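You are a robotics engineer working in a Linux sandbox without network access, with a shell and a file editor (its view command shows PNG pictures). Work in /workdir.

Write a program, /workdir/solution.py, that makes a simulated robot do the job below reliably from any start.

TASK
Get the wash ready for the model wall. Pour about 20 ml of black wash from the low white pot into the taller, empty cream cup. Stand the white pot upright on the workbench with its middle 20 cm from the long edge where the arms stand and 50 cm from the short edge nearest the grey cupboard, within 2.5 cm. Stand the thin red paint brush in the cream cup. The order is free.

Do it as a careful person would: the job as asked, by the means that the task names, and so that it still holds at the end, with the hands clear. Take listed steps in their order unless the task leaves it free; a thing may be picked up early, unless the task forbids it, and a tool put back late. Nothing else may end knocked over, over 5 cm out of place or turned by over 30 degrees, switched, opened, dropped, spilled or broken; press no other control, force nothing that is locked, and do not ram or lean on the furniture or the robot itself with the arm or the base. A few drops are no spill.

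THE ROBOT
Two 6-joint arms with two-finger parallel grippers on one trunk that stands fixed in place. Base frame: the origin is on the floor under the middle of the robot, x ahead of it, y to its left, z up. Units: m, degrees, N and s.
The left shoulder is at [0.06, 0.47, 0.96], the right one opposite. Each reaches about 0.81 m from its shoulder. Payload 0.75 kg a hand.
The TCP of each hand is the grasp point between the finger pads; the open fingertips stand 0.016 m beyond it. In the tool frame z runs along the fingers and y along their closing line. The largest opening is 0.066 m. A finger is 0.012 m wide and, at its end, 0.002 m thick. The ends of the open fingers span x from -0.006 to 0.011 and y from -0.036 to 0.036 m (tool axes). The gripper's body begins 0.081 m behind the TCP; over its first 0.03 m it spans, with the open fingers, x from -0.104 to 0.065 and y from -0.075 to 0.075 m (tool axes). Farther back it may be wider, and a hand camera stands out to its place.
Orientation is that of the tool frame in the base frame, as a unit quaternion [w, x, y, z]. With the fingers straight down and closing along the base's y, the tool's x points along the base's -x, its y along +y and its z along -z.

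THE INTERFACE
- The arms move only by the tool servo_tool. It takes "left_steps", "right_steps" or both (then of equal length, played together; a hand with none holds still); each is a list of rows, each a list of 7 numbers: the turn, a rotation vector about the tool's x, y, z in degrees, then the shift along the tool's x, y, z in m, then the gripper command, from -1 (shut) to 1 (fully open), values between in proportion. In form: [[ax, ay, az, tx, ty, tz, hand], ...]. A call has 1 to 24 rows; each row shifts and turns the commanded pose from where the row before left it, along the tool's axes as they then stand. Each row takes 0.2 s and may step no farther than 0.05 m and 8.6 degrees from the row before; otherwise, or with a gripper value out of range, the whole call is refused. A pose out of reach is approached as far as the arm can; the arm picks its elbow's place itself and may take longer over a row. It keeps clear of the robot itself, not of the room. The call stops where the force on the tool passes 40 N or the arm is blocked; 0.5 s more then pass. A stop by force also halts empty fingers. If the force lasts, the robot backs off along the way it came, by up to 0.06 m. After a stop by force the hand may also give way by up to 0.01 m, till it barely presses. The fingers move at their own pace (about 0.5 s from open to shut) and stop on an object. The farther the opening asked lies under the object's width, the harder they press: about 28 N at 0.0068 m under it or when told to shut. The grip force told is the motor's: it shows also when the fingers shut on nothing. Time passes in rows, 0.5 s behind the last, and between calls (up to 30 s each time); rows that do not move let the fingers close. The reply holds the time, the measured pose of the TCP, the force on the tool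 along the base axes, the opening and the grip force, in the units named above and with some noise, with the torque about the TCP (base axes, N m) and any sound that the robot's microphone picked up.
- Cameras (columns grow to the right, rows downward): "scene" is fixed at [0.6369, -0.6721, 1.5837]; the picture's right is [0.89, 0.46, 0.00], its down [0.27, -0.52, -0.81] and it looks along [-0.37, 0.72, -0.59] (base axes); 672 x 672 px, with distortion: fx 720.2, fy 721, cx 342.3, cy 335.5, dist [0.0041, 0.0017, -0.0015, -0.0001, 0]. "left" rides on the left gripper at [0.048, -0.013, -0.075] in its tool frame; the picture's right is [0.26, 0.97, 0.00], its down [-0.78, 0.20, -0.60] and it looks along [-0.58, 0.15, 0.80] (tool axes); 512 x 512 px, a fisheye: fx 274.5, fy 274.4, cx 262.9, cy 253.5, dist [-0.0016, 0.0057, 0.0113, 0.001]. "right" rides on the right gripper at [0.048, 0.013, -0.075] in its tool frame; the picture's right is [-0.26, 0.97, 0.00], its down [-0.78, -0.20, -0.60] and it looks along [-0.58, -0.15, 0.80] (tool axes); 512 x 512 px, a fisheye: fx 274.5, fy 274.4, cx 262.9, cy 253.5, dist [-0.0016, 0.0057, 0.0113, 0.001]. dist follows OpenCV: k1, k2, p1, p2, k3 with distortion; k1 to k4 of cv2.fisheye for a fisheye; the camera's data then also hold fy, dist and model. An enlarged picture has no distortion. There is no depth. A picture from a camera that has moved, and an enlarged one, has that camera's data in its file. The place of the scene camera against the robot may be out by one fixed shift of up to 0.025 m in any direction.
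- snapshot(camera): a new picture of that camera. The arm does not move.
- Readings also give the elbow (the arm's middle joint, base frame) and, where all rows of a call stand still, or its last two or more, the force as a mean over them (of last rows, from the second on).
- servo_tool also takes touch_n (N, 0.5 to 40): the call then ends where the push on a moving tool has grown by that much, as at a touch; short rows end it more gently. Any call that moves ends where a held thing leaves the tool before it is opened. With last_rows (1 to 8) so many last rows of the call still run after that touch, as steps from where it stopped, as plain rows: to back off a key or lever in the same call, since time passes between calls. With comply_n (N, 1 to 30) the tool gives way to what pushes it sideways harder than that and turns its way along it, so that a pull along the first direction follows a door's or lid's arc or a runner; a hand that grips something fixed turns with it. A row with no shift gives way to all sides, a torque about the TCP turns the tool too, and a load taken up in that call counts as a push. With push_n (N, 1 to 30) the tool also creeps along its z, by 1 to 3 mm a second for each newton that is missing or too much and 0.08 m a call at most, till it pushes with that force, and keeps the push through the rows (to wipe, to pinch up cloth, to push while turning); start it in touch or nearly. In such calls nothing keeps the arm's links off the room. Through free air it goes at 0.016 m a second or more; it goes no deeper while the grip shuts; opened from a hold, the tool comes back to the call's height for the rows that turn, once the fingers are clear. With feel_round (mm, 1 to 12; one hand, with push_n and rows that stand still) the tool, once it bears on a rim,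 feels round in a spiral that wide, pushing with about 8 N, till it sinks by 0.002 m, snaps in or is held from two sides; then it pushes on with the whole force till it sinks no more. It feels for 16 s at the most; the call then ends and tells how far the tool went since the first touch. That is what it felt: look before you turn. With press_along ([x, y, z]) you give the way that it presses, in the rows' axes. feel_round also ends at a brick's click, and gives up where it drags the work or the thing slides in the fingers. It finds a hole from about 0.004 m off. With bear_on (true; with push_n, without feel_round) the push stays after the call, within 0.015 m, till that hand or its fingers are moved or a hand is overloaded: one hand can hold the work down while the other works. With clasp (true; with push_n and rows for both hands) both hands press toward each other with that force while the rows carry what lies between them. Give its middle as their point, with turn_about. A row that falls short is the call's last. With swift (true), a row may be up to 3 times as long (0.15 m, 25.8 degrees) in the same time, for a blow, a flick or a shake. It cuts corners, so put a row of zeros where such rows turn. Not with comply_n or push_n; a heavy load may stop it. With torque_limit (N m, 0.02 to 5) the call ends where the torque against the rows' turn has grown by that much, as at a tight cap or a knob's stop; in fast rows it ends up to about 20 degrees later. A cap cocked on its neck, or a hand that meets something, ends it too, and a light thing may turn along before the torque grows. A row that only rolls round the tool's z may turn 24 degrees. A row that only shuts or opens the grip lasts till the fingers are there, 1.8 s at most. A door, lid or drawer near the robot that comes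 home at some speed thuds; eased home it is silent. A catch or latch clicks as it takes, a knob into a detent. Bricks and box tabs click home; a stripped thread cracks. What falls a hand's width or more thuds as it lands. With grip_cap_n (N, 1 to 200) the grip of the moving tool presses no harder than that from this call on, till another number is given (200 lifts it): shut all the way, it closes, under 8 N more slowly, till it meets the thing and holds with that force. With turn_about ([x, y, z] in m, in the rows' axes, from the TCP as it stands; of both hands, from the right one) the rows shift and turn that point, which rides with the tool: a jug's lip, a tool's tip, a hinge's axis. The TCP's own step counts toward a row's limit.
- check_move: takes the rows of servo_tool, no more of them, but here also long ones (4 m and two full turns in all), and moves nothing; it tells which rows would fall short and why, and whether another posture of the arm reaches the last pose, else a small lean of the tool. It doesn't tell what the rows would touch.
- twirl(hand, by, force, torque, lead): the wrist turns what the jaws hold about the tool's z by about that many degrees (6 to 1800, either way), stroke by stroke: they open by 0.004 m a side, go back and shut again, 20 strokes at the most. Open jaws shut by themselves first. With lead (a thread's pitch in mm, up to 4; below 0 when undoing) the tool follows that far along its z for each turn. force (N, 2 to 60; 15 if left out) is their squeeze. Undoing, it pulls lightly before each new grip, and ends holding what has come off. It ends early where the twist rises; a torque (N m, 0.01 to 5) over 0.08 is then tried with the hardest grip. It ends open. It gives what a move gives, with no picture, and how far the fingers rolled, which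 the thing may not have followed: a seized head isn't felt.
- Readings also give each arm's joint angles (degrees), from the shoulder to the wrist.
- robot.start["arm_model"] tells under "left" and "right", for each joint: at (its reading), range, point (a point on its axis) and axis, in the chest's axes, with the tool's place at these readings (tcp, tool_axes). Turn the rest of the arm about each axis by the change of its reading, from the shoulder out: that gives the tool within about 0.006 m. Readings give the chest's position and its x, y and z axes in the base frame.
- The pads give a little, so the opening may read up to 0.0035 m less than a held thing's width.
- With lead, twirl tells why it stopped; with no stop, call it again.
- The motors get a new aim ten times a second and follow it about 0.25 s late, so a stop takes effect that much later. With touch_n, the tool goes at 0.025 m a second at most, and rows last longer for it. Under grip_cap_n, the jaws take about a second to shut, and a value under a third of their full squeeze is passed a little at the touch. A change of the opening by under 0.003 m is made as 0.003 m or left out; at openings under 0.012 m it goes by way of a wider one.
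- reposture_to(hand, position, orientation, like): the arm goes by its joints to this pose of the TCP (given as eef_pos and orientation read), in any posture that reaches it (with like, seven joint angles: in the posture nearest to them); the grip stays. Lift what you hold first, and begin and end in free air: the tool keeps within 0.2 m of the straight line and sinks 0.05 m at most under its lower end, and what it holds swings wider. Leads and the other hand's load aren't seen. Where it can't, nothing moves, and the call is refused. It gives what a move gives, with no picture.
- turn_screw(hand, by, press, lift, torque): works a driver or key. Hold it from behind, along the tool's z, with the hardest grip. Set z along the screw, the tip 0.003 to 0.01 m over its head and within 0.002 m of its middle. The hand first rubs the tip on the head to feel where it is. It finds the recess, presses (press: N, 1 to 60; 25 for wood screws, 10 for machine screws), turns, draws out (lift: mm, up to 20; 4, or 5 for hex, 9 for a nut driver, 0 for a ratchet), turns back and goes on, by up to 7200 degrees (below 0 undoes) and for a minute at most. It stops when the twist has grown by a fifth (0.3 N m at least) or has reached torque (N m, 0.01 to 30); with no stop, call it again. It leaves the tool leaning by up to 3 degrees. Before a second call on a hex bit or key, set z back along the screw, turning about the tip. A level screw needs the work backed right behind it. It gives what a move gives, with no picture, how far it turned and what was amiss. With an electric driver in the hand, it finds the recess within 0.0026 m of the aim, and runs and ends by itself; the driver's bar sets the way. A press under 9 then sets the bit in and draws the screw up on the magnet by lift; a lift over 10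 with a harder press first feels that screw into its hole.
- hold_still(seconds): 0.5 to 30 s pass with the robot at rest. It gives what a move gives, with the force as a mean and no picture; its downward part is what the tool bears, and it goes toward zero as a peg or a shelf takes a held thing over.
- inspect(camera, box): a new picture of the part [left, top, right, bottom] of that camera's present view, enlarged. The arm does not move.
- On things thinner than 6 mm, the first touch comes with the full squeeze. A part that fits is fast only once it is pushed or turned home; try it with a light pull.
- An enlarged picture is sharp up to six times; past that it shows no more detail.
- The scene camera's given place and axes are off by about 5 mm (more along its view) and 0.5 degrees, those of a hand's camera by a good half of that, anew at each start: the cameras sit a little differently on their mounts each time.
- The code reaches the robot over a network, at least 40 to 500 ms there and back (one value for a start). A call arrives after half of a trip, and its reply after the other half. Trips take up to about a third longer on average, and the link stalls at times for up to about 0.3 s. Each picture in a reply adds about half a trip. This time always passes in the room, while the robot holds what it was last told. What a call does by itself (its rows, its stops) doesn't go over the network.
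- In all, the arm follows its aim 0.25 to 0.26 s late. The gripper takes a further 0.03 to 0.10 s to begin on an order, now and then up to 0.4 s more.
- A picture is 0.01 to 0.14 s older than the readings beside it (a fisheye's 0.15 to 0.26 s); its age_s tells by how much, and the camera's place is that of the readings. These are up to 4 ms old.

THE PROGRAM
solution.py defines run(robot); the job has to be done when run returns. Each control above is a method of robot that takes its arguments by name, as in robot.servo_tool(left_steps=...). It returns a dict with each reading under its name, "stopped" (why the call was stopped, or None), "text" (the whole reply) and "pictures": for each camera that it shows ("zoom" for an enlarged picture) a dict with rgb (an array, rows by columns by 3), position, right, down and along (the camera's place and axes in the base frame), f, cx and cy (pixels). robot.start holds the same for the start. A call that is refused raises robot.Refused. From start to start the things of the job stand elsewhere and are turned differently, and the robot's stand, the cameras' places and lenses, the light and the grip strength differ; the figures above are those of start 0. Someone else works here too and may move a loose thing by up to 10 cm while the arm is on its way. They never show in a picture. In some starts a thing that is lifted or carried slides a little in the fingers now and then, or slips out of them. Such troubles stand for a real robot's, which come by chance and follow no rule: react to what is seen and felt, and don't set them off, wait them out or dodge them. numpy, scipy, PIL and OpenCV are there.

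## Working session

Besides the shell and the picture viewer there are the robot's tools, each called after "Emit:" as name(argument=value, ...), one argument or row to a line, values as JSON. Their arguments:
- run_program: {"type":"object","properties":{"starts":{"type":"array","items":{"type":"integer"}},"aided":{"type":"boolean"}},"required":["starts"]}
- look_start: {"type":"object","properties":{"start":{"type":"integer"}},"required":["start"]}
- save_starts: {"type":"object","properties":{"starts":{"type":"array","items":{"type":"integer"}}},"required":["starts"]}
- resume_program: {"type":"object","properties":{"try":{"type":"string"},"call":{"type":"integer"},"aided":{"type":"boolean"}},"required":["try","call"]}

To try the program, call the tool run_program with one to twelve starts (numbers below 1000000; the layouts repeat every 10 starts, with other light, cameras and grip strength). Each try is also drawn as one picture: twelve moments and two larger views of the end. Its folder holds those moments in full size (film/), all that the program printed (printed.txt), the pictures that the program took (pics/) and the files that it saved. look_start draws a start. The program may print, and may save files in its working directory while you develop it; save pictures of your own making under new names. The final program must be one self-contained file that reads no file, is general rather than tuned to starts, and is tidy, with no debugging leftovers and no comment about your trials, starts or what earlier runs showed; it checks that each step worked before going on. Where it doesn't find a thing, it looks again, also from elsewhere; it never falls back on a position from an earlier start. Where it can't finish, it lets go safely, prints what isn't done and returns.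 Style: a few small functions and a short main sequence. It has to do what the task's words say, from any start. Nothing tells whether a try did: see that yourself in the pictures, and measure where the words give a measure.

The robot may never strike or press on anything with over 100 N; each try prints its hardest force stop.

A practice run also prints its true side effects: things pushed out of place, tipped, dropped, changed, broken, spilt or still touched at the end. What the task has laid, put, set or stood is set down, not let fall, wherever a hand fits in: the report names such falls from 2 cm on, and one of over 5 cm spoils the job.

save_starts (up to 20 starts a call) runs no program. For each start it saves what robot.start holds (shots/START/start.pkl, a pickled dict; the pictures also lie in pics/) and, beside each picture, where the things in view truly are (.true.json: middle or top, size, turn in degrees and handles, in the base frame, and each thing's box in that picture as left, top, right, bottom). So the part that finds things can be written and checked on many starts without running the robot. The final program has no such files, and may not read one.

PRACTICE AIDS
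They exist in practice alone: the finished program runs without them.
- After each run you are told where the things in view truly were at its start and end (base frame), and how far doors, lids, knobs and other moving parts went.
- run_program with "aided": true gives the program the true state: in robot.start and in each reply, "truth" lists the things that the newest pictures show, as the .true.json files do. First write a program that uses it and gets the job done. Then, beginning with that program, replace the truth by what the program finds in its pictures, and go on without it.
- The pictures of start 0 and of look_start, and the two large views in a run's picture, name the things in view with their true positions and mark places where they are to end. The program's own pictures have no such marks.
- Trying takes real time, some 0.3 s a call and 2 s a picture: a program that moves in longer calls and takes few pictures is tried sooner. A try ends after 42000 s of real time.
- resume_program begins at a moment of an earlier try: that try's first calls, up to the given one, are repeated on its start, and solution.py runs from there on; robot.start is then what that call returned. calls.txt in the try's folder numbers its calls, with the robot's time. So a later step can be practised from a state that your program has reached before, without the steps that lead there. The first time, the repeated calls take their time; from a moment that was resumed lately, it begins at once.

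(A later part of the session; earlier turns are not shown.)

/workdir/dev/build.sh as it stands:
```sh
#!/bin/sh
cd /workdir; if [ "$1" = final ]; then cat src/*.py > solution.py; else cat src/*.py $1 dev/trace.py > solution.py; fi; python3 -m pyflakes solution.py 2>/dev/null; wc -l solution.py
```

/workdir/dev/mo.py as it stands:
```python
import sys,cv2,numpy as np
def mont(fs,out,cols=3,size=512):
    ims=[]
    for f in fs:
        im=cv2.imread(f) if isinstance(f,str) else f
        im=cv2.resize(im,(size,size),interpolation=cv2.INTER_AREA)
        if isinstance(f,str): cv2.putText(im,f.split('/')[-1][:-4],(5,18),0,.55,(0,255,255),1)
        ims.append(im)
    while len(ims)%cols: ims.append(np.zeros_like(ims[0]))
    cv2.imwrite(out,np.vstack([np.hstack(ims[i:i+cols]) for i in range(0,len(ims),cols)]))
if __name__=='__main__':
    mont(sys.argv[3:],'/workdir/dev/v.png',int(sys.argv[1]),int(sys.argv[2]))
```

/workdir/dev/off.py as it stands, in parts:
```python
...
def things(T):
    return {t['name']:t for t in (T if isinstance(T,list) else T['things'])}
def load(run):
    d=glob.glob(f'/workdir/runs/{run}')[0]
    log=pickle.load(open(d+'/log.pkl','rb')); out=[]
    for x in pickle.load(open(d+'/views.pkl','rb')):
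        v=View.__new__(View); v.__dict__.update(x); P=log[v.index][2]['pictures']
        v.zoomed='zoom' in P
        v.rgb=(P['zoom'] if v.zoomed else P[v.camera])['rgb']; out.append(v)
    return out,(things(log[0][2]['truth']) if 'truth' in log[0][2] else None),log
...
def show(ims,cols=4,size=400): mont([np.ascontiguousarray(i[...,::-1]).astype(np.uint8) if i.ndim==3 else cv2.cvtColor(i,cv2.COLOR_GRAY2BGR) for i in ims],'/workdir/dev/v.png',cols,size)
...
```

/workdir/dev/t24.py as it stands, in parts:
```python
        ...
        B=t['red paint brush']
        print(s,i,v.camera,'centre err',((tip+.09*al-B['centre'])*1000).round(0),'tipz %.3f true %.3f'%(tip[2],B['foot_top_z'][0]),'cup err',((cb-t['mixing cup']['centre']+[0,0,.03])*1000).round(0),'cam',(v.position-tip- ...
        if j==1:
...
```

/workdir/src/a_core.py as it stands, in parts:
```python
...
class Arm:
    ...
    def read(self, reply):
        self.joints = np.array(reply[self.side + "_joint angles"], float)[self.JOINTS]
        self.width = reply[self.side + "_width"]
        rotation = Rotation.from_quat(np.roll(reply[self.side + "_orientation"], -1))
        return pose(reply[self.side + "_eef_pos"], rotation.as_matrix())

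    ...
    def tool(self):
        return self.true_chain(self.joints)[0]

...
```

```bash
cd /workdir && dev/build.sh dev/faults.py
```

```text
1140 solution.py
```

Emit:
run_program(
  starts=[60,61,62,63,64,65,66,67,68,69],
  aided=true,
)

```text
start 60: the program ran to its end; ended at 449 s after 228 calls; force stops 0; side effects: none; picture: runs/024_start60/film.png
truly, at the start (base frame, m): wash pot middle [0.532, 0.222, 0.883], turned 133.0 degrees; mixing cup middle [0.386, 0.222, 0.89], turned -102.0 degrees; workbench top [0.75, -0.09, 0.86], turned 90.0 degrees; red paint brush middle [0.359, -0.132, 0.867], turned 91.0 degrees; lid middle [0.4, 0.35, 0.953], turned 65.0 degrees; lid middle [0.408, 0.408, 0.953], turned 77.0 degrees; black paint bottle middle [0.4, 0.35, 0.909], turned 65.0 degrees; lid middle [0.4, 0.466, 0.953], turned 89.0 degrees; white paint bottle middle [0.408, 0.408, 0.909], turned 77.0 degrees; grey paint bottle middle [0.4, 0.466, 0.909], turned 89.0 degrees; lid middle [0.408, 0.524, 0.953], turned 101.0 degrees; dryer speed switch middle [0.487, -0.376, 0.91], slid to 0.0 (shut 0.0, open 0.02); small model wall middle [0.52, 0.38, 0.889], turned -84.0 degrees; long palette middle [0.443, 0.084, 0.864], turned 90.0 degrees; dryer heat switch middle [0.481, -0.324, 0.902], slid to 0.01 (shut 0.0, open 0.02); hair dryer middle [0.537, -0.369, 0.9], turned 6.0 degrees
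truly, at the end (base frame, m): wash pot middle [0.549, 0.246, 0.883], turned 105.0 degrees; mixing cup middle [0.386, 0.222, 0.89], turned -102.0 degrees; workbench top [0.75, -0.09, 0.86], turned 90.0 degrees; red paint brush middle [0.419, 0.214, 0.931], turned 166.0 degrees; lid middle [0.408, 0.408, 0.953], turned 77.0 degrees; lid middle [0.4, 0.35, 0.953], turned 65.0 degrees; lid middle [0.4, 0.466, 0.953], turned 89.0 degrees; lid middle [0.408, 0.524, 0.953], turned 101.0 degrees; white paint bottle middle [0.408, 0.408, 0.909], turned 77.0 degrees; black paint bottle middle [0.4, 0.35, 0.909], turned 65.0 degrees; grey paint bottle middle [0.4, 0.466, 0.909], turned 89.0 degrees; lid middle [0.4, 0.582, 0.953], turned 113.0 degrees; umber paint bottle middle [0.408, 0.524, 0.909], turned 101.0 degrees; dryer speed switch middle [0.487, -0.376, 0.91], slid to 0.0 (shut 0.0, open 0.02); ochre paint bottle middle [0.4, 0.582, 0.909], turned 113.0 degrees; dryer heat switch middle [0.481, -0.324, 0.902], slid to 0.01 (shut 0.0, open 0.02)
truly, parts that move: dryer speed switch slides from 0 (shut) to 20 (open) mm: 0 at the start, 0 to 0 on the way, 0 at the end; dryer heat switch slides from 0 (shut) to 20 (open) mm: 10 at the start, 10 to 10 on the way, 10 at the end; water spray bottle trigger turns from 0 (shut) to 20 (open) degrees: -0 at the start, -0 to -0 on the way, -0 at the end
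cup 0.0; pot 44.2; FAULT cupmove; pour_wash: the cup is not where it was
cup 0.0; pot 44.1; cup 20.9; pot 24.8; pot 24.7; cup 20.8;

start 61: the program ran to its end; ended at 461 s after 215 calls; force stops 0; side effects: none; picture: runs/024_start61/film.png
truly, at the start (base frame, m): wash pot middle [0.632, 0.251, 0.883], turned -136.0 degrees; mixing cup middle [0.411, 0.202, 0.89], turned 54.0 degrees; workbench top [0.75, -0.09, 0.86], turned 90.0 degrees; red paint brush middle [0.359, -0.132, 0.867], turned 91.0 degrees; lid middle [0.4, 0.35, 0.953], turned 65.0 degrees; lid middle [0.408, 0.408, 0.953], turned 77.0 degrees; lid middle [0.4, 0.466, 0.953], turned 89.0 degrees; black paint bottle middle [0.4, 0.35, 0.909], turned 65.0 degrees; white paint bottle middle [0.408, 0.408, 0.909], turned 77.0 degrees; lid middle [0.408, 0.524, 0.953], turned 101.0 degrees; grey paint bottle middle [0.4, 0.466, 0.909], turned 89.0 degrees; umber paint bottle middle [0.408, 0.524, 0.909], turned 101.0 degrees; lid middle [0.4, 0.582, 0.953], turned 113.0 degrees; small model wall middle [0.52, 0.38, 0.889], turned -84.0 degrees; ochre paint bottle middle [0.4, 0.582, 0.909], turned 113.0 degrees; dryer speed switch middle [0.487, -0.376, 0.91], slid to 0.0 (shut 0.0, open 0.02)
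truly, at the end (base frame, m): wash pot middle [0.552, 0.246, 0.883], turned -150.0 degrees; mixing cup middle [0.411, 0.202, 0.89], turned 54.0 degrees; workbench top [0.75, -0.09, 0.86], turned 90.0 degrees; red paint brush middle [0.445, 0.207, 0.931], turned -175.0 degrees; lid middle [0.408, 0.408, 0.953], turned 77.0 degrees; lid middle [0.4, 0.35, 0.953], turned 65.0 degrees; lid middle [0.4, 0.466, 0.953], turned 89.0 degrees; lid middle [0.408, 0.524, 0.953], turned 101.0 degrees; white paint bottle middle [0.408, 0.408, 0.909], turned 77.0 degrees; black paint bottle middle [0.4, 0.35, 0.909], turned 65.0 degrees; grey paint bottle middle [0.4, 0.466, 0.909], turned 89.0 degrees; lid middle [0.4, 0.582, 0.953], turned 113.0 degrees; umber paint bottle middle [0.408, 0.524, 0.909], turned 101.0 degrees; dryer speed switch middle [0.487, -0.376, 0.91], slid to 0.0 (shut 0.0, open 0.02); dryer heat switch middle [0.481, -0.324, 0.902], slid to 0.01 (shut 0.0, open 0.02); ochre paint bottle middle [0.4, 0.582, 0.909], turned 113.0 degrees
truly, parts that move: dryer speed switch slides from 0 (shut) to 20 (open) mm: 0 at the start, 0 to 0 on the way, 0 at the end; dryer heat switch slides from 0 (shut) to 20 (open) mm: 10 at the start, 10 to 10 on the way, 10 at the end; water spray bottle trigger turns from 0 (shut) to 20 (open) degrees: -0 at the start, -0 to -0 on the way, -0 at the end
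cup 0.0; pot 36.5; FAULT potmove; pour_wash: the pot is not where it was
cup 0.0; pot 36.5; cup 19.7; pot 17.2; pot 17.3; stand_brush: the brush is not where it was
cup 19.7;

start 62: the program ran to its end; ended at 382 s after 144 calls; force stops 0; side effects: none; picture: runs/024_start62/film.png
truly, at the start (base frame, m): wash pot middle [0.645, 0.276, 0.883], turned 95.0 degrees; mixing cup middle [0.448, 0.172, 0.89], turned -75.0 degrees; workbench top [0.75, -0.09, 0.86], turned 90.0 degrees; red paint brush middle [0.359, -0.132, 0.867], turned 91.0 degrees; lid middle [0.4, 0.582, 0.953], turned 113.0 degrees; brush pot middle [0.425, 0.67, 0.913], turned 90.0 degrees; dryer speed switch middle [0.487, -0.376, 0.91], slid to 0.0 (shut 0.0, open 0.02); ochre paint bottle middle [0.4, 0.582, 0.909], turned 113.0 degrees; lid middle [0.408, 0.524, 0.953], turned 101.0 degrees; dryer heat switch middle [0.481, -0.324, 0.902], slid to 0.01 (shut 0.0, open 0.02); hair dryer middle [0.537, -0.369, 0.9], turned 6.0 degrees; umber paint bottle middle [0.408, 0.524, 0.909], turned 101.0 degrees; lid middle [0.4, 0.466, 0.953], turned 89.0 degrees; grey paint bottle middle [0.4, 0.466, 0.909], turned 89.0 degrees; lid middle [0.408, 0.408, 0.953], turned 77.0 degrees; white paint bottle middle [0.408, 0.408, 0.909], turned 77.0 degrees
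truly, at the end (base frame, m): wash pot middle [0.645, 0.276, 0.883], turned 95.0 degrees; mixing cup middle [0.45, 0.17, 0.89], turned -75.0 degrees; workbench top [0.75, -0.09, 0.86], turned 90.0 degrees; red paint brush middle [0.43, 0.198, 0.93], turned -52.0 degrees; lid middle [0.408, 0.408, 0.953], turned 77.0 degrees; lid middle [0.4, 0.35, 0.953], turned 65.0 degrees; lid middle [0.4, 0.466, 0.953], turned 89.0 degrees; lid middle [0.408, 0.524, 0.953], turned 101.0 degrees; white paint bottle middle [0.408, 0.408, 0.909], turned 77.0 degrees; black paint bottle middle [0.4, 0.35, 0.909], turned 65.0 degrees; grey paint bottle middle [0.4, 0.466, 0.909], turned 89.0 degrees; lid middle [0.4, 0.582, 0.953], turned 113.0 degrees; umber paint bottle middle [0.408, 0.524, 0.909], turned 101.0 degrees; dryer speed switch middle [0.487, -0.376, 0.91], slid to 0.0 (shut 0.0, open 0.02); ochre paint bottle middle [0.4, 0.582, 0.909], turned 113.0 degrees; dryer heat switch middle [0.481, -0.324, 0.902], slid to 0.01 (shut 0.0, open 0.02)
truly, parts that move: dryer speed switch slides from 0 (shut) to 20 (open) mm: 0 at the start, 0 to 0 on the way, 0 at the end; dryer heat switch slides from 0 (shut) to 20 (open) mm: 10 at the start, 10 to 10 on the way, 10 at the end; water spray bottle trigger turns from 0 (shut) to 20 (open) degrees: -0 at the start, -0 to -0 on the way, -0 at the end
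stand_brush: the brush is not in the fingers
cup 0.0;

start 63: the program ran to its end; ended at 640 s after 281 calls; force stops 0; side effects: spilled 5 ml or g; something was spilt; picture: runs/024_start63/film.png
truly, at the start (base frame, m): wash pot middle [0.693, 0.221, 0.883], turned -21.0 degrees; mixing cup middle [0.342, 0.175, 0.89], turned -173.0 degrees; workbench top [0.7, -0.14, 0.86], turned 90.0 degrees; red paint brush middle [0.309, -0.182, 0.867], turned 91.0 degrees; lid middle [0.35, 0.3, 0.953], turned 65.0 degrees; lid middle [0.358, 0.358, 0.953], turned 77.0 degrees; black paint bottle middle [0.35, 0.3, 0.909], turned 65.0 degrees; model wall middle [0.406, -0.1, 0.895], turned 137.0 degrees; lid middle [0.35, 0.416, 0.953], turned 89.0 degrees; white paint bottle middle [0.358, 0.358, 0.909], turned 77.0 degrees; long palette middle [0.393, 0.034, 0.864], turned 90.0 degrees; square palette middle [0.448, -0.038, 0.864], turned 90.0 degrees; grey paint bottle middle [0.35, 0.416, 0.909], turned 89.0 degrees; cracked wall end middle [0.453, -0.144, 0.88], turned 137.0 degrees; lid middle [0.358, 0.474, 0.953], turned 101.0 degrees; small model wall middle [0.47, 0.331, 0.889], turned -84.0 degrees
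truly, at the end (base frame, m): wash pot middle [0.501, 0.202, 0.883], turned -42.0 degrees; mixing cup middle [0.34, 0.168, 0.89], turned -173.0 degrees; workbench top [0.7, -0.14, 0.86], turned 90.0 degrees; red paint brush middle [0.374, 0.174, 0.931], turned -169.0 degrees; lid middle [0.35, 0.416, 0.953], turned 89.0 degrees; lid middle [0.358, 0.358, 0.953], turned 77.0 degrees; lid middle [0.358, 0.474, 0.953], turned 101.0 degrees; lid middle [0.35, 0.3, 0.953], turned 65.0 degrees; lid middle [0.35, 0.532, 0.953], turned 113.0 degrees; grey paint bottle middle [0.35, 0.416, 0.909], turned 89.0 degrees; white paint bottle middle [0.358, 0.358, 0.909], turned 77.0 degrees; umber paint bottle middle [0.358, 0.474, 0.909], turned 101.0 degrees; black paint bottle middle [0.35, 0.3, 0.909], turned 65.0 degrees; ochre paint bottle middle [0.35, 0.532, 0.909], turned 113.0 degrees; dryer speed switch middle [0.437, -0.426, 0.91], slid to 0.0 (shut 0.0, open 0.02); dryer heat switch middle [0.431, -0.374, 0.902], slid to 0.01 (shut 0.0, open 0.02)
truly, parts that move: dryer heat switch slides from 0 (shut) to 20 (open) mm: 10 at the start, 10 to 10 on the way, 10 at the end; dryer speed switch slides from 0 (shut) to 20 (open) mm: 0 at the start, 0 to 0 on the way, 0 at the end; water spray bottle trigger turns from 0 (shut) to 20 (open) degrees: -0 at the start, -0 to -0 on the way, -0 at the end
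cup 0.0; pot 38.9; FAULT potdrop; cup 0.0; pot 33.5; cup 13.5; pot 19.9; pour_wash: the pot has lost 19 ml and the cup holds 14 ml
cup 14.1; pot 20.1; pot 20.0; cup 14.2;

start 64: the program ran to its end; ended at 409 s after 170 calls; force stops 0; side effects: none; picture: runs/024_start64/film.png
truly, at the start (base frame, m): wash pot middle [0.655, 0.2, 0.883], turned -74.0 degrees; mixing cup middle [0.391, 0.174, 0.89], turned -106.0 degrees; workbench top [0.7, -0.14, 0.86], turned 90.0 degrees; red paint brush middle [0.309, -0.182, 0.867], turned 91.0 degrees; lid middle [0.35, 0.3, 0.953], turned 65.0 degrees; lid middle [0.358, 0.358, 0.953], turned 77.0 degrees; black paint bottle middle [0.35, 0.3, 0.909], turned 65.0 degrees; model wall middle [0.406, -0.1, 0.895], turned 137.0 degrees; lid middle [0.35, 0.416, 0.953], turned 89.0 degrees; white paint bottle middle [0.358, 0.358, 0.909], turned 77.0 degrees; long palette middle [0.393, 0.034, 0.864], turned 90.0 degrees; square palette middle [0.448, -0.038, 0.864], turned 90.0 degrees; grey paint bottle middle [0.35, 0.416, 0.909], turned 89.0 degrees; cracked wall end middle [0.453, -0.145, 0.88], turned 137.0 degrees; lid middle [0.358, 0.474, 0.953], turned 101.0 degrees; small model wall middle [0.47, 0.33, 0.889], turned -84.0 degrees
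truly, at the end (base frame, m): wash pot middle [0.655, 0.2, 0.883], turned -74.0 degrees; mixing cup middle [0.39, 0.174, 0.89], turned -106.0 degrees; workbench top [0.7, -0.14, 0.86], turned 90.0 degrees; red paint brush middle [0.424, 0.182, 0.931], turned -172.0 degrees; lid middle [0.35, 0.416, 0.953], turned 89.0 degrees; lid middle [0.358, 0.358, 0.953], turned 77.0 degrees; lid middle [0.358, 0.474, 0.953], turned 101.0 degrees; lid middle [0.35, 0.3, 0.953], turned 65.0 degrees; grey paint bottle middle [0.35, 0.416, 0.909], turned 89.0 degrees; white paint bottle middle [0.358, 0.358, 0.909], turned 77.0 degrees; umber paint bottle middle [0.358, 0.474, 0.909], turned 101.0 degrees; black paint bottle middle [0.35, 0.3, 0.909], turned 65.0 degrees; ochre paint bottle middle [0.35, 0.532, 0.909], turned 113.0 degrees; dryer speed switch middle [0.437, -0.426, 0.91], slid to 0.0 (shut 0.0, open 0.02); dryer heat switch middle [0.431, -0.374, 0.902], slid to 0.01 (shut 0.0, open 0.02); hair dryer middle [0.487, -0.419, 0.9], turned 6.0 degrees
truly, parts that move: dryer heat switch slides from 0 (shut) to 20 (open) mm: 10 at the start, 10 to 10 on the way, 10 at the end; dryer speed switch slides from 0 (shut) to 20 (open) mm: 0 at the start, 0 to 0 on the way, 0 at the end; water spray bottle trigger turns from 0 (shut) to 20 (open) degrees: -0 at the start, -0 to -0 on the way, -0 at the end
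stand_brush: the brush is not where it was
FAULT drop4; stand_brush: the right arm was stopped on its way
cup 0.0;

start 65: the program ran to its end; ended at 384 s after 148 calls; force stops 0; side effects: none; picture: runs/024_start65/film.png
truly, at the start (base frame, m): wash pot middle [0.493, 0.172, 0.883], turned 98.0 degrees; mixing cup middle [0.352, 0.097, 0.89], turned -19.0 degrees; workbench top [0.7, -0.19, 0.86], turned 90.0 degrees; red paint brush middle [0.309, -0.232, 0.867], turned 91.0 degrees; lid middle [0.35, 0.25, 0.953], turned 65.0 degrees; lid middle [0.358, 0.308, 0.953], turned 77.0 degrees; black paint bottle middle [0.35, 0.25, 0.909], turned 65.0 degrees; lid middle [0.35, 0.366, 0.953], turned 89.0 degrees; white paint bottle middle [0.358, 0.308, 0.909], turned 77.0 degrees; model wall middle [0.406, -0.15, 0.895], turned 137.0 degrees; long palette middle [0.393, -0.016, 0.864], turned 90.0 degrees; grey paint bottle middle [0.35, 0.366, 0.909], turned 89.0 degrees; lid middle [0.358, 0.424, 0.953], turned 101.0 degrees; square palette middle [0.448, -0.088, 0.864], turned 90.0 degrees; small model wall middle [0.47, 0.28, 0.889], turned -84.0 degrees; umber paint bottle middle [0.358, 0.424, 0.909], turned 101.0 degrees
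truly, at the end (base frame, m): wash pot middle [0.493, 0.172, 0.883], turned 98.0 degrees; mixing cup middle [0.353, 0.096, 0.89], turned -19.0 degrees; workbench top [0.7, -0.19, 0.86], turned 90.0 degrees; red paint brush middle [0.339, 0.127, 0.931], turned -58.0 degrees; lid middle [0.35, 0.366, 0.953], turned 89.0 degrees; lid middle [0.358, 0.424, 0.953], turned 101.0 degrees; lid middle [0.35, 0.482, 0.953], turned 113.0 degrees; lid middle [0.358, 0.308, 0.953], turned 77.0 degrees; lid middle [0.35, 0.25, 0.953], turned 65.0 degrees; grey paint bottle middle [0.35, 0.366, 0.909], turned 89.0 degrees; umber paint bottle middle [0.358, 0.424, 0.909], turned 101.0 degrees; ochre paint bottle middle [0.35, 0.482, 0.909], turned 113.0 degrees; white paint bottle middle [0.358, 0.308, 0.909], turned 77.0 degrees; dryer heat switch middle [0.431, -0.424, 0.902], slid to 0.01 (shut 0.0, open 0.02); black paint bottle middle [0.35, 0.25, 0.909], turned 65.0 degrees; dryer speed switch middle [0.437, -0.476, 0.91], slid to 0.0 (shut 0.0, open 0.02)
truly, parts that move: dryer heat switch slides from 0 (shut) to 20 (open) mm: 10 at the start, 10 to 10 on the way, 10 at the end; dryer speed switch slides from 0 (shut) to 20 (open) mm: 0 at the start, 0 to 0 on the way, 0 at the end; water spray bottle trigger turns from 0 (shut) to 20 (open) degrees: -0 at the start, -0 to -0 on the way, -0 at the end
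FAULT droptop; stand_brush: the right arm was stopped on its way
cup 0.0;

start 66: the program ran to its end; ended at 536 s after 249 calls; force stops 0; side effects: red brush is still touched; red brush was dropped, not set down; picture: runs/024_start66/film.png
truly, at the start (base frame, m): wash pot middle [0.682, 0.235, 0.883], turned 115.0 degrees; mixing cup middle [0.411, 0.177, 0.89], turned 26.0 degrees; workbench top [0.75, -0.14, 0.86], turned 90.0 degrees; red paint brush middle [0.359, -0.182, 0.867], turned 91.0 degrees; lid middle [0.4, 0.3, 0.953], turned 65.0 degrees; lid middle [0.408, 0.358, 0.953], turned 77.0 degrees; black paint bottle middle [0.4, 0.3, 0.909], turned 65.0 degrees; lid middle [0.4, 0.416, 0.953], turned 89.0 degrees; dryer speed switch middle [0.487, -0.426, 0.91], slid to 0.0 (shut 0.0, open 0.02); white paint bottle middle [0.408, 0.358, 0.909], turned 77.0 degrees; dryer heat switch middle [0.481, -0.374, 0.902], slid to 0.01 (shut 0.0, open 0.02); hair dryer middle [0.537, -0.419, 0.9], turned 6.0 degrees; grey paint bottle middle [0.4, 0.416, 0.909], turned 89.0 degrees; lid middle [0.408, 0.474, 0.953], turned 101.0 degrees; small model wall middle [0.52, 0.33, 0.889], turned -84.0 degrees; umber paint bottle middle [0.408, 0.474, 0.909], turned 101.0 degrees
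truly, at the end (base frame, m): wash pot middle [0.682, 0.235, 0.883], turned 115.0 degrees; mixing cup middle [0.411, 0.177, 0.89], turned 26.0 degrees; workbench top [0.75, -0.14, 0.86], turned 90.0 degrees; lid middle [0.4, 0.416, 0.953], turned 89.0 degrees; lid middle [0.408, 0.358, 0.953], turned 77.0 degrees; lid middle [0.408, 0.474, 0.953], turned 101.0 degrees; lid middle [0.4, 0.3, 0.953], turned 65.0 degrees; lid middle [0.4, 0.532, 0.953], turned 113.0 degrees; grey paint bottle middle [0.4, 0.416, 0.909], turned 89.0 degrees; white paint bottle middle [0.408, 0.358, 0.909], turned 77.0 degrees; umber paint bottle middle [0.408, 0.474, 0.909], turned 101.0 degrees; black paint bottle middle [0.4, 0.3, 0.909], turned 65.0 degrees; ochre paint bottle middle [0.4, 0.532, 0.909], turned 113.0 degrees; dryer speed switch middle [0.487, -0.426, 0.91], slid to 0.0 (shut 0.0, open 0.02); dryer heat switch middle [0.481, -0.374, 0.902], slid to 0.01 (shut 0.0, open 0.02); brush pot middle [0.425, 0.62, 0.913], turned 90.0 degrees
truly, parts that move: dryer speed switch slides from 0 (shut) to 20 (open) mm: 0 at the start, 0 to 0 on the way, 0 at the end; dryer heat switch slides from 0 (shut) to 20 (open) mm: 10 at the start, 10 to 10 on the way, 10 at the end; water spray bottle trigger turns from 0 (shut) to 20 (open) degrees: -0 at the start, -0 to -0 on the way, -0 at the end
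cup 0.0; FAULT dropmid; stand_brush: the right arm was stopped on its way
stand_brush: the red brush is not seen
stand_brush: the red brush is not seen
stand_brush: the red brush is not seen
Not done: standing the brush in the cup.

start 67: the program ran to its end; ended at 270 s after 108 calls; force stops 0; side effects: none; picture: runs/024_start67/film.png
truly, at the start (base frame, m): wash pot middle [0.665, 0.197, 0.883], turned 14.0 degrees; mixing cup middle [0.384, 0.125, 0.89], turned 167.0 degrees; workbench top [0.7, -0.14, 0.86], turned 90.0 degrees; red paint brush middle [0.309, -0.182, 0.867], turned 91.0 degrees; lid middle [0.35, 0.3, 0.953], turned 65.0 degrees; lid middle [0.358, 0.358, 0.953], turned 77.0 degrees; black paint bottle middle [0.35, 0.3, 0.909], turned 65.0 degrees; model wall middle [0.406, -0.1, 0.895], turned 137.0 degrees; lid middle [0.35, 0.416, 0.953], turned 89.0 degrees; white paint bottle middle [0.358, 0.358, 0.909], turned 77.0 degrees; long palette middle [0.393, 0.034, 0.864], turned 90.0 degrees; square palette middle [0.448, -0.038, 0.864], turned 90.0 degrees; cracked wall end middle [0.453, -0.145, 0.88], turned 137.0 degrees; grey paint bottle middle [0.35, 0.416, 0.909], turned 89.0 degrees; small model wall middle [0.47, 0.33, 0.889], turned -84.0 degrees; lid middle [0.358, 0.474, 0.953], turned 101.0 degrees
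truly, at the end (base frame, m): wash pot middle [0.665, 0.197, 0.883], turned 14.0 degrees; mixing cup middle [0.379, 0.117, 0.89], turned 167.0 degrees; workbench top [0.7, -0.14, 0.86], turned 90.0 degrees; red paint brush middle [0.393, 0.149, 0.931], turned -118.0 degrees; lid middle [0.35, 0.416, 0.953], turned 89.0 degrees; lid middle [0.358, 0.358, 0.953], turned 77.0 degrees; lid middle [0.358, 0.474, 0.953], turned 101.0 degrees; lid middle [0.35, 0.3, 0.953], turned 65.0 degrees; grey paint bottle middle [0.35, 0.416, 0.909], turned 89.0 degrees; white paint bottle middle [0.358, 0.358, 0.909], turned 77.0 degrees; umber paint bottle middle [0.358, 0.474, 0.909], turned 101.0 degrees; black paint bottle middle [0.35, 0.3, 0.909], turned 65.0 degrees; ochre paint bottle middle [0.35, 0.532, 0.909], turned 113.0 degrees; dryer speed switch middle [0.437, -0.426, 0.91], slid to 0.0 (shut 0.0, open 0.02); dryer heat switch middle [0.431, -0.374, 0.902], slid to 0.01 (shut 0.0, open 0.02); hair dryer middle [0.487, -0.419, 0.9], turned 6.0 degrees
truly, parts that move: dryer heat switch slides from 0 (shut) to 20 (open) mm: 10 at the start, 10 to 10 on the way, 10 at the end; dryer speed switch slides from 0 (shut) to 20 (open) mm: 0 at the start, 0 to 0 on the way, 0 at the end; water spray bottle trigger turns from 0 (shut) to 20 (open) degrees: -0 at the start, -0 to -0 on the way, -0 at the end
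cup 0.0; FAULT dropcup; stand_brush: the right arm was stopped on its way

start 68: the program ran to its end; ended at 424 s after 191 calls; force stops 0; side effects: red brush was dropped, not set down; picture: runs/024_start68/film.png
truly, at the start (base frame, m): wash pot middle [0.622, 0.187, 0.883], turned -21.0 degrees; mixing cup middle [0.412, 0.217, 0.89], turned 106.0 degrees; workbench top [0.75, -0.14, 0.86], turned 90.0 degrees; red paint brush middle [0.359, -0.182, 0.867], turned 91.0 degrees; lid middle [0.4, 0.3, 0.953], turned 65.0 degrees; lid middle [0.408, 0.358, 0.953], turned 77.0 degrees; lid middle [0.4, 0.416, 0.953], turned 89.0 degrees; black paint bottle middle [0.4, 0.3, 0.909], turned 65.0 degrees; white paint bottle middle [0.408, 0.358, 0.909], turned 77.0 degrees; lid middle [0.408, 0.474, 0.953], turned 101.0 degrees; grey paint bottle middle [0.4, 0.416, 0.909], turned 89.0 degrees; umber paint bottle middle [0.408, 0.474, 0.909], turned 101.0 degrees; dryer speed switch middle [0.487, -0.426, 0.91], slid to 0.0 (shut 0.0, open 0.02); small model wall middle [0.52, 0.33, 0.889], turned -84.0 degrees; lid middle [0.4, 0.532, 0.953], turned 113.0 degrees; dryer heat switch middle [0.481, -0.374, 0.902], slid to 0.01 (shut 0.0, open 0.02)
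truly, at the end (base frame, m): wash pot middle [0.622, 0.187, 0.883], turned -21.0 degrees; mixing cup middle [0.413, 0.234, 0.89], turned 108.0 degrees; workbench top [0.75, -0.14, 0.86], turned 90.0 degrees; red paint brush middle [0.408, 0.2, 0.93], turned 82.0 degrees; lid middle [0.4, 0.416, 0.953], turned 89.0 degrees; lid middle [0.408, 0.358, 0.953], turned 77.0 degrees; lid middle [0.408, 0.474, 0.953], turned 101.0 degrees; lid middle [0.4, 0.3, 0.953], turned 65.0 degrees; lid middle [0.4, 0.532, 0.953], turned 113.0 degrees; grey paint bottle middle [0.4, 0.416, 0.909], turned 89.0 degrees; white paint bottle middle [0.408, 0.358, 0.909], turned 77.0 degrees; umber paint bottle middle [0.408, 0.474, 0.909], turned 101.0 degrees; black paint bottle middle [0.4, 0.3, 0.909], turned 65.0 degrees; ochre paint bottle middle [0.4, 0.532, 0.909], turned 113.0 degrees; dryer speed switch middle [0.487, -0.426, 0.91], slid to 0.0 (shut 0.0, open 0.02); dryer heat switch middle [0.481, -0.374, 0.902], slid to 0.01 (shut 0.0, open 0.02)
truly, parts that move: dryer speed switch slides from 0 (shut) to 20 (open) mm: 0 at the start, 0 to 0 on the way, 0 at the end; dryer heat switch slides from 0 (shut) to 20 (open) mm: 10 at the start, 10 to 10 on the way, 10 at the end; water spray bottle trigger turns from 0 (shut) to 20 (open) degrees: -0 at the start, -0 to -0 on the way, -0 at the end
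stand_brush: the brush is not where it was
cup 0.0; FAULT dropmid2; stand_brush: the brush is not in the fingers
cup 0.0;

start 69: the program ran to its end; ended at 573 s after 227 calls; force stops 0; side effects: none; picture: runs/024_start69/film.png
truly, at the start (base frame, m): wash pot middle [0.633, 0.138, 0.883], turned -40.0 degrees; mixing cup middle [0.399, 0.13, 0.89], turned -34.0 degrees; workbench top [0.75, -0.19, 0.86], turned 90.0 degrees; red paint brush middle [0.359, -0.232, 0.867], turned 91.0 degrees; lid middle [0.4, 0.25, 0.953], turned 65.0 degrees; lid middle [0.408, 0.308, 0.953], turned 77.0 degrees; black paint bottle middle [0.4, 0.25, 0.909], turned 65.0 degrees; lid middle [0.4, 0.366, 0.953], turned 89.0 degrees; white paint bottle middle [0.408, 0.308, 0.909], turned 77.0 degrees; grey paint bottle middle [0.4, 0.366, 0.909], turned 89.0 degrees; lid middle [0.408, 0.424, 0.953], turned 101.0 degrees; model wall middle [0.456, -0.15, 0.895], turned 137.0 degrees; long palette middle [0.443, -0.016, 0.864], turned 90.0 degrees; umber paint bottle middle [0.408, 0.424, 0.909], turned 101.0 degrees; small model wall middle [0.52, 0.28, 0.889], turned -84.0 degrees; square palette middle [0.498, -0.088, 0.864], turned 90.0 degrees
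truly, at the end (base frame, m): wash pot middle [0.633, 0.138, 0.883], turned -40.0 degrees; mixing cup middle [0.399, 0.129, 0.89], turned -34.0 degrees; workbench top [0.75, -0.19, 0.86], turned 90.0 degrees; red paint brush middle [0.4, 0.225, 0.864], turned -151.0 degrees; lid middle [0.4, 0.366, 0.953], turned 89.0 degrees; lid middle [0.408, 0.424, 0.953], turned 101.0 degrees; lid middle [0.4, 0.482, 0.953], turned 113.0 degrees; lid middle [0.408, 0.308, 0.953], turned 77.0 degrees; lid middle [0.401, 0.251, 0.953], turned 65.0 degrees; grey paint bottle middle [0.4, 0.366, 0.909], turned 89.0 degrees; umber paint bottle middle [0.408, 0.424, 0.909], turned 101.0 degrees; ochre paint bottle middle [0.4, 0.482, 0.909], turned 113.0 degrees; white paint bottle middle [0.408, 0.308, 0.909], turned 77.0 degrees; black paint bottle middle [0.401, 0.251, 0.909], turned 65.0 degrees; dryer heat switch middle [0.481, -0.424, 0.902], slid to 0.01 (shut 0.0, open 0.02); dryer speed switch middle [0.487, -0.476, 0.91], slid to 0.0 (shut 0.0, open 0.02)
truly, parts that move: dryer heat switch slides from 0 (shut) to 20 (open) mm: 10 at the start, 10 to 10 on the way, 10 at the end; dryer speed switch slides from 0 (shut) to 20 (open) mm: 0 at the start, 0 to 0 on the way, 0 at the end; water spray bottle trigger turns from 0 (shut) to 20 (open) degrees: -0 at the start, -0 to -0 on the way, -0 at the end
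cup 0.0; FAULT dropin; stand_brush: the right arm was stopped on its way
stand_brush: the brush is not where it was
stand_brush: the brush is not where it was
stand_brush: the brush is not where it was
Not done: standing the brush in the cup.
```

```bash
cd /workdir; sed -n '/FAULT/,$p' runs/024_start63/notes.txt | grep -v '^>' | sed 's/ q \[.*w / w /; s/array//g; s/np.float64//; s/  */ /g' | cut -c1-140 | head -64
```

```text
FAULT potdrop [0.6943 0.2164 0.9121]
 mv 73 left 213.4 [0.696 0.216 0.919] err [2.4 0.4 1.6] [-0.1 -0.4 -0. ] w 0.0595
 mv 74 left 214.6 [0.693 0.215 0.916] err [-0.3 -0.1 -0.7] [-0.1 0.2 0.5] w 0.0595
 fit white pot 75 [0.6925 0.2156 0.8793] 0.57
 fit white pot 75 [0.6917 0.2159 0.8825] 0.74
< track_pot 0.3s (([ 0.4807, 0.2157, 33.8139]), ([ -2.2, -40.2, 0.8]), 'tilt', (1.8))
 mv 76 left 219.2 [0.648 0.209 1.007] err [ 0.4 -1. -2.5] [-0. 0.2 -0.4] w 0.0595
 fit white pot 77 [0.6476 0.2085 0.9756] 0.76
 fit white pot 77 [0.6479 0.2087 0.9755] 0.74
< track_pot 0.3s (([ 2.0061, 0.0456, 31.3578]), ([ -1.6, -37.2, 0.5]), 'tilt', (2.9))
 mv 80 left 234.6 [0.359 0.213 1.01 ] err [-1.4 3.1 3.6] [ 0.4 -1.1 0.5] w 0.0595
 fit white pot 81 [0.3604 0.2172 0.9805] 0.66
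 fit white pot 81 [0.3619 0.2169 0.9815] 0.59
< track_pot 0.5s (([ 2.0061, 0.0456, 31.3578]), ([ -1.6, -37.2, 0.5]), 'tilt', (1.2))
 mv 82 left 241.2 [0.358 0.202 0.975] err [ 1.4 -0.6 3.6] [-0.5 -1.3 0.6] w 0.0595
 mv 83 left 242.3 [0.359 0.203 0.976] err [2.5 0.8 3.9] [-0.3 -1.2 0.1] w 0.0595
 mv 84 left 243.5 [0.359 0.204 0.974] err [2.1 1.6 2.3] [-0. -0.7 0.1] w 0.0595
 mv 85 left 244.7 [0.359 0.203 0.974] err [2.1 0.7 2.2] [ 0.2 -0.5 0. ] w 0.0595
 fit cream cup 87 [0.3438 0.1729 0.859 ] 0.84
< cup_stays 0.1s True
 fit white pot 88 [0.3673 0.2202 0.9497] 0.63
 fit white pot 88 [0.3681 0.2235 0.9505] 0.73
< track_pot 0.3s (([-1.8133, 0.2919, 32.4722]), ([ -0.7, -49.5, 0.3]), 'tilt', (46.6))
 mv 89 left 249.8 [0.357 0.207 0.974] err [-0.9 2.8 4.7] [-0.9 -0.5 0.4] w 0.0595
 mv 90 left 251.0 [0.356 0.207 0.964] err [-1.6 2.9 -5.5] [ 0.8 0.7 -0.2] w 0.0595
 mv 91 left 252.1 [0.357 0.204 0.976] err [-0.8 -0.4 6.7] [-0.8 -0.7 0.4] w 0.0595
 mv 92 left 253.2 [0.357 0.204 0.969] err [-0.8 -0.2 0.1] [ 0.1 -0. -0.3] w 0.0595
READY 94 (([-1.8133, 0.2919, 32.4722]), ([ -0.7, -49.5, 0.3]), 'tilt', (37.0))
 mv 95 left 260.2 [0.356 0.205 0.967] err [-2.1 1.2 -2.6] [ 0.5 0.1 -0.1] w 0.0594
 mv 97 left 267.5 [0.363 0.224 1.003] err [-1.4 0.8 -4.3] [0.5 0.7 0.4] w 0.0594
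 fit white pot 98 [0.3631 0.2251 0.9709] 0.79
 fit white pot 98 [0.3626 0.2256 0.9695] 0.8
< track_pot 0.4s (([-0.0591, -1.5977, 33.7228]), ([ 2.9, -51. , -1.4]), 'tilt', (5.0))
 mv 100 left 279.4 [0.5 0.195 1.005] err [-2. -2.2 -3.3] [-0.2 0.5 -0.3] w 0.0594
 mv 101 left 280.5 [0.502 0.198 1.008] err [ 0.5 1.1 -0.7] [0.1 0.2 0.2] w 0.0594
 fit white pot 102 [0.5043 0.1989 0.9732] 0.67
 fit white pot 102 [0.5069 0.1973 0.9726] 0.63
< track_pot 0.3s (([-0.0591, -1.5977, 33.7228]), ([ 2.9, -51. , -1.4]), 'tilt', (0.2))
 mv 103 left 284.3 [0.501 0.198 0.936] err [-1.1 1. -3.2] [ 0. 0.7 -0.1] w 0.0594
 mv 104 left 285.6 [0.501 0.196 0.938] err [-0.8 -1.2 -1.2] [-0.2 0. -0.1] w 0.0594
 fit white pot 105 [0.5022 0.1961 0.9024] 0.73
 fit white pot 105 [0.5024 0.1963 0.9014] 0.73
< track_pot 0.4s (([-1.2534, -1.4675, 35.151 ]), ([ 3.8, -51.2, -1.8]), 'tilt', (1.2))
 mv 106 left 289.2 [0.5 0.196 0.917] err [-0.1 -1.7 5.5] [-0.3 -0.5 -0.3] w 0.0594
 mv 107 left 290.3 [0.5 0.197 0.916] err [-0.3 -1.1 5. ] [-0.4 -0.3 -0.1] w 0.0594
 mv 108 left 291.6 [0.501 0.197 0.915] err [ 0.9 -0.4 4.3] [-0.8 -0.2 0.5] w 0.0594
 mv 109 left 292.8 [0.501 0.197 0.915] err [ 0.5 -1. 4. ] [-0.5 -0.2 0. ] w 0.0594
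 mv 110 left 294.4 [0.502 0.196 0.915] err [ 0.7 -0.2 5.1] [ 0.1 -0.3 -0.1] w 0.0594
STOP 111 stopped in row 6 (left hand): the force on the tool changed by as much as was asked; the commanded pose now lies on the row's line,
 mv 112 left 297.8 [0.503 0.196 0.915] err [ 2.2 -1. 33.7] [-0.8 -0.9 0.1] w 0.0594
 mv 113 left 299.3 [0.503 0.196 0.914] err [ 2. -0.6 4.5] [-1. -0.5 0.5] w 0.0594
STOP 114 stopped in row 3 (left hand): the force on the tool changed by as much as was asked; the commanded pose now lies on the row's line,
 mv 115 left 302.1 [0.504 0.196 0.913] err [ 2.6 -0.4 32.1] [-0.9 -0.8 0.3] w 0.0594
 mv 116 left 303.8 [0.504 0.197 0.913] err [2.9 0.7 4.8] [-0.5 -0.6 0.5] w 0.0595
STOP 117 stopped in row 3 (left hand): the force on the tool changed by as much as was asked; the commanded pose now lies on the row's line,
 mv 118 left 306.5 [0.505 0.197 0.911] err [ 3.5 0.4 30.3] [-0.6 -0.8 0.2] w 0.0594
 mv 119 left 308.1 [0.504 0.198 0.91 ] err [3.1 1.4 4. ] [-0.4 -0.6 0.5] w 0.0595
STOP 120 stopped in row 5 (left hand): the force on the tool changed by as much as was asked; the commanded pose now lies on the row's line,
 mv 121 left 311.3 [0.506 0.198 0.908] err [ 4.9 1.3 26.7] [-1.1 -1.4 0.7] w 0.0595
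 mv 123 left 315.4 [0.48 0.208 0.905] err [ -6. 2.1 -13.4] [ 1.3 1.6 -0.2] w 0.066
 mv 124 left 317.8 [0.479 0.207 0.993] err [-1.7 -0.8 -7.3] [ 0.8 0.8 -0.3] w 0.066
 mv 125 left 320.4 [0.322 0.199 1.023] err [-2.2 3.4 -3.5] [ 0.5 0.2 -0.3] w 0.066
 fit cream cup 126 [0.3418 0.169 0.8596] 0.56
 fit cream cup 126 [0.3409 0.1678 0.8594] 1.0
```

View /workdir/runs/024_start66/film.png

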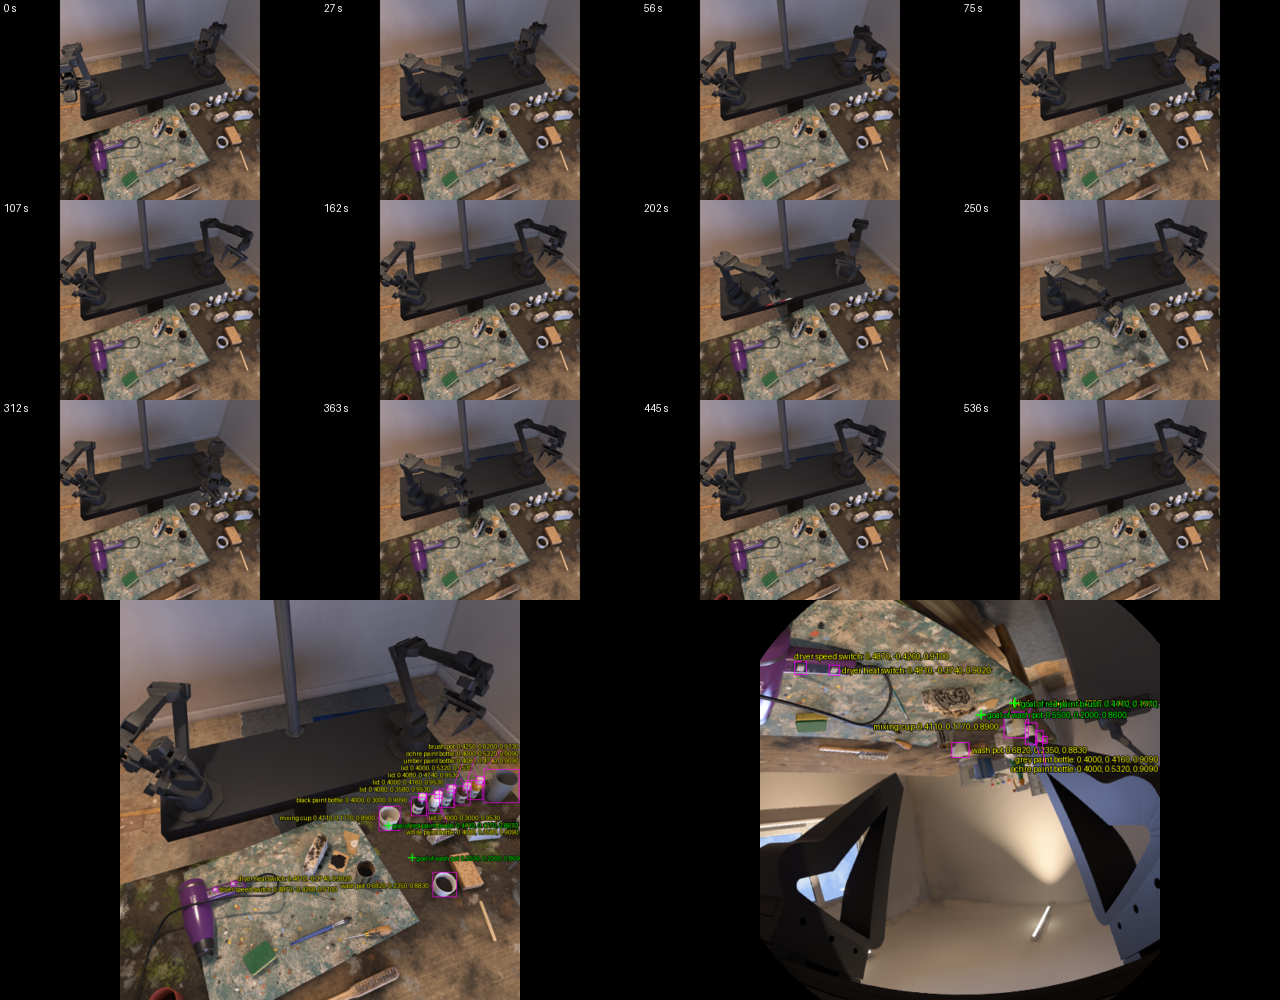

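```bash
cd /workdir && cat > dev/t34.py <<'E'
exec(open('dev/off.py').read())
V,T,log=load(sys.argv[1]); ims=[]
for v in V:
    if v.index in map(int,sys.argv[2:]):
        t=things(log[v.index][2]['truth']).get('wash pot'); 
        print(v.index,t['centre'],t.get('tilt'),'tool',v.tool[:3,3].round(3),'pitch %.1f'%np.degrees(np.arccos(-v.tool[2,2])))
        ims.append(v.rgb)
show(ims,3,420)
E
python3 dev/t34.py 024_start63 75 77 81 88 93 98; grep "< track_pot" -B2 runs/024_start63/notes.txt | head -3; for r in runs/023_start5* runs/024_start6[01]; do echo $r $(grep -B2 "< track_pot" $r/notes.txt | grep fit | awk '{print $NF}' | tr '\n' ' '); done
```

```text
75 [0.694, 0.22, 0.885] 0 tool [0.693 0.215 0.916] pitch 39.3
77 [0.65, 0.213, 0.976] 2 tool [0.648 0.209 1.007] pitch 40.1
81 [0.36, 0.213, 0.983] 4 tool [0.359 0.213 1.01 ] pitch 36.4
88 [0.364, 0.218, 0.948] 35 tool [0.359 0.203 0.974] pitch 3.0
93 [0.363, 0.216, 0.945] 25 tool [0.357 0.204 0.969] pitch 12.4
98 [0.362, 0.221, 0.977] 12 tool [0.363 0.224 1.003] pitch 49.4
   fit white pot 70 [0.6936 0.2169 0.8607] 0.95
   fit white pot 70 [0.6936 0.2169 0.8607] 0.94
< track_pot 0.3s (array([ 1.2951, -0.8238, 36.1967]), array([ -0.6, -39.5,   0.2]), 'tilt', np.float64(0.8))
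runs/023_start50 0.91 0.92 0.92 0.93 0.9 0.91 0.95 0.94 0.93 0.93 0.97 0.97 0.89 0.9 0.9 0.89
runs/023_start51 0.92 0.92 0.88 0.88 0.87 0.88 0.92 0.92 0.89 0.91 0.89 0.89 0.88 0.88 0.86 0.86
runs/023_start52 0.97 0.96 0.93 0.92 0.92 0.92 0.85 0.84 0.92 0.92 0.89 0.89 0.94 0.94 0.94 0.94
runs/023_start53 0.98 0.98 1.0 0.96 0.95 0.94 0.94 0.94 0.95 0.96 0.96 0.93 0.95 0.96 0.94 0.93
runs/023_start54 0.95 0.95 0.96 0.96 0.95 0.95 0.9 0.88 0.92 0.93 0.91 0.91 0.94 0.94 0.9 0.9
runs/023_start55 0.91 0.9 0.92 0.92 0.89 0.89 0.93 0.93 0.92 0.93 0.93 0.93 0.89 0.89 0.89 0.89
runs/023_start56 0.94 0.94 0.95 0.95 0.94 0.94 0.92 0.92 0.92 0.92 0.94 0.93 0.97 0.97 0.97 0.97
runs/023_start57 0.98 0.97 0.95 0.94 0.91 0.92 0.94 0.94 0.93 0.93 0.91 0.91 0.76 0.77 0.93 0.94
runs/023_start58 0.92 0.92 0.93 0.93 0.93 0.94 0.91 0.9 0.87 0.86 0.92 0.92 0.88 0.88 0.88 0.87
runs/023_start59 0.95 0.94 0.95 0.94 0.95 0.94 0.9 0.91 0.99 0.99 0.89 0.89 0.96 0.96 0.96 0.96
runs/024_start60 0.92 0.91 0.91 0.91 0.89 0.89 0.93 0.93 0.93 0.93 0.89 0.89 0.89 0.89 0.92 0.93 0.9 0.88 0.94 0.94 0.93 0.93 0.89 0.88 0.9 0.91 0.93 0.92 0.93 0.93
runs/024_start61 0.9 0.91 0.88 0.86 0.88 0.88 0.91 0.91 0.89 0.91 0.91 0.92 0.89 0.89 0.89 0.88
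```

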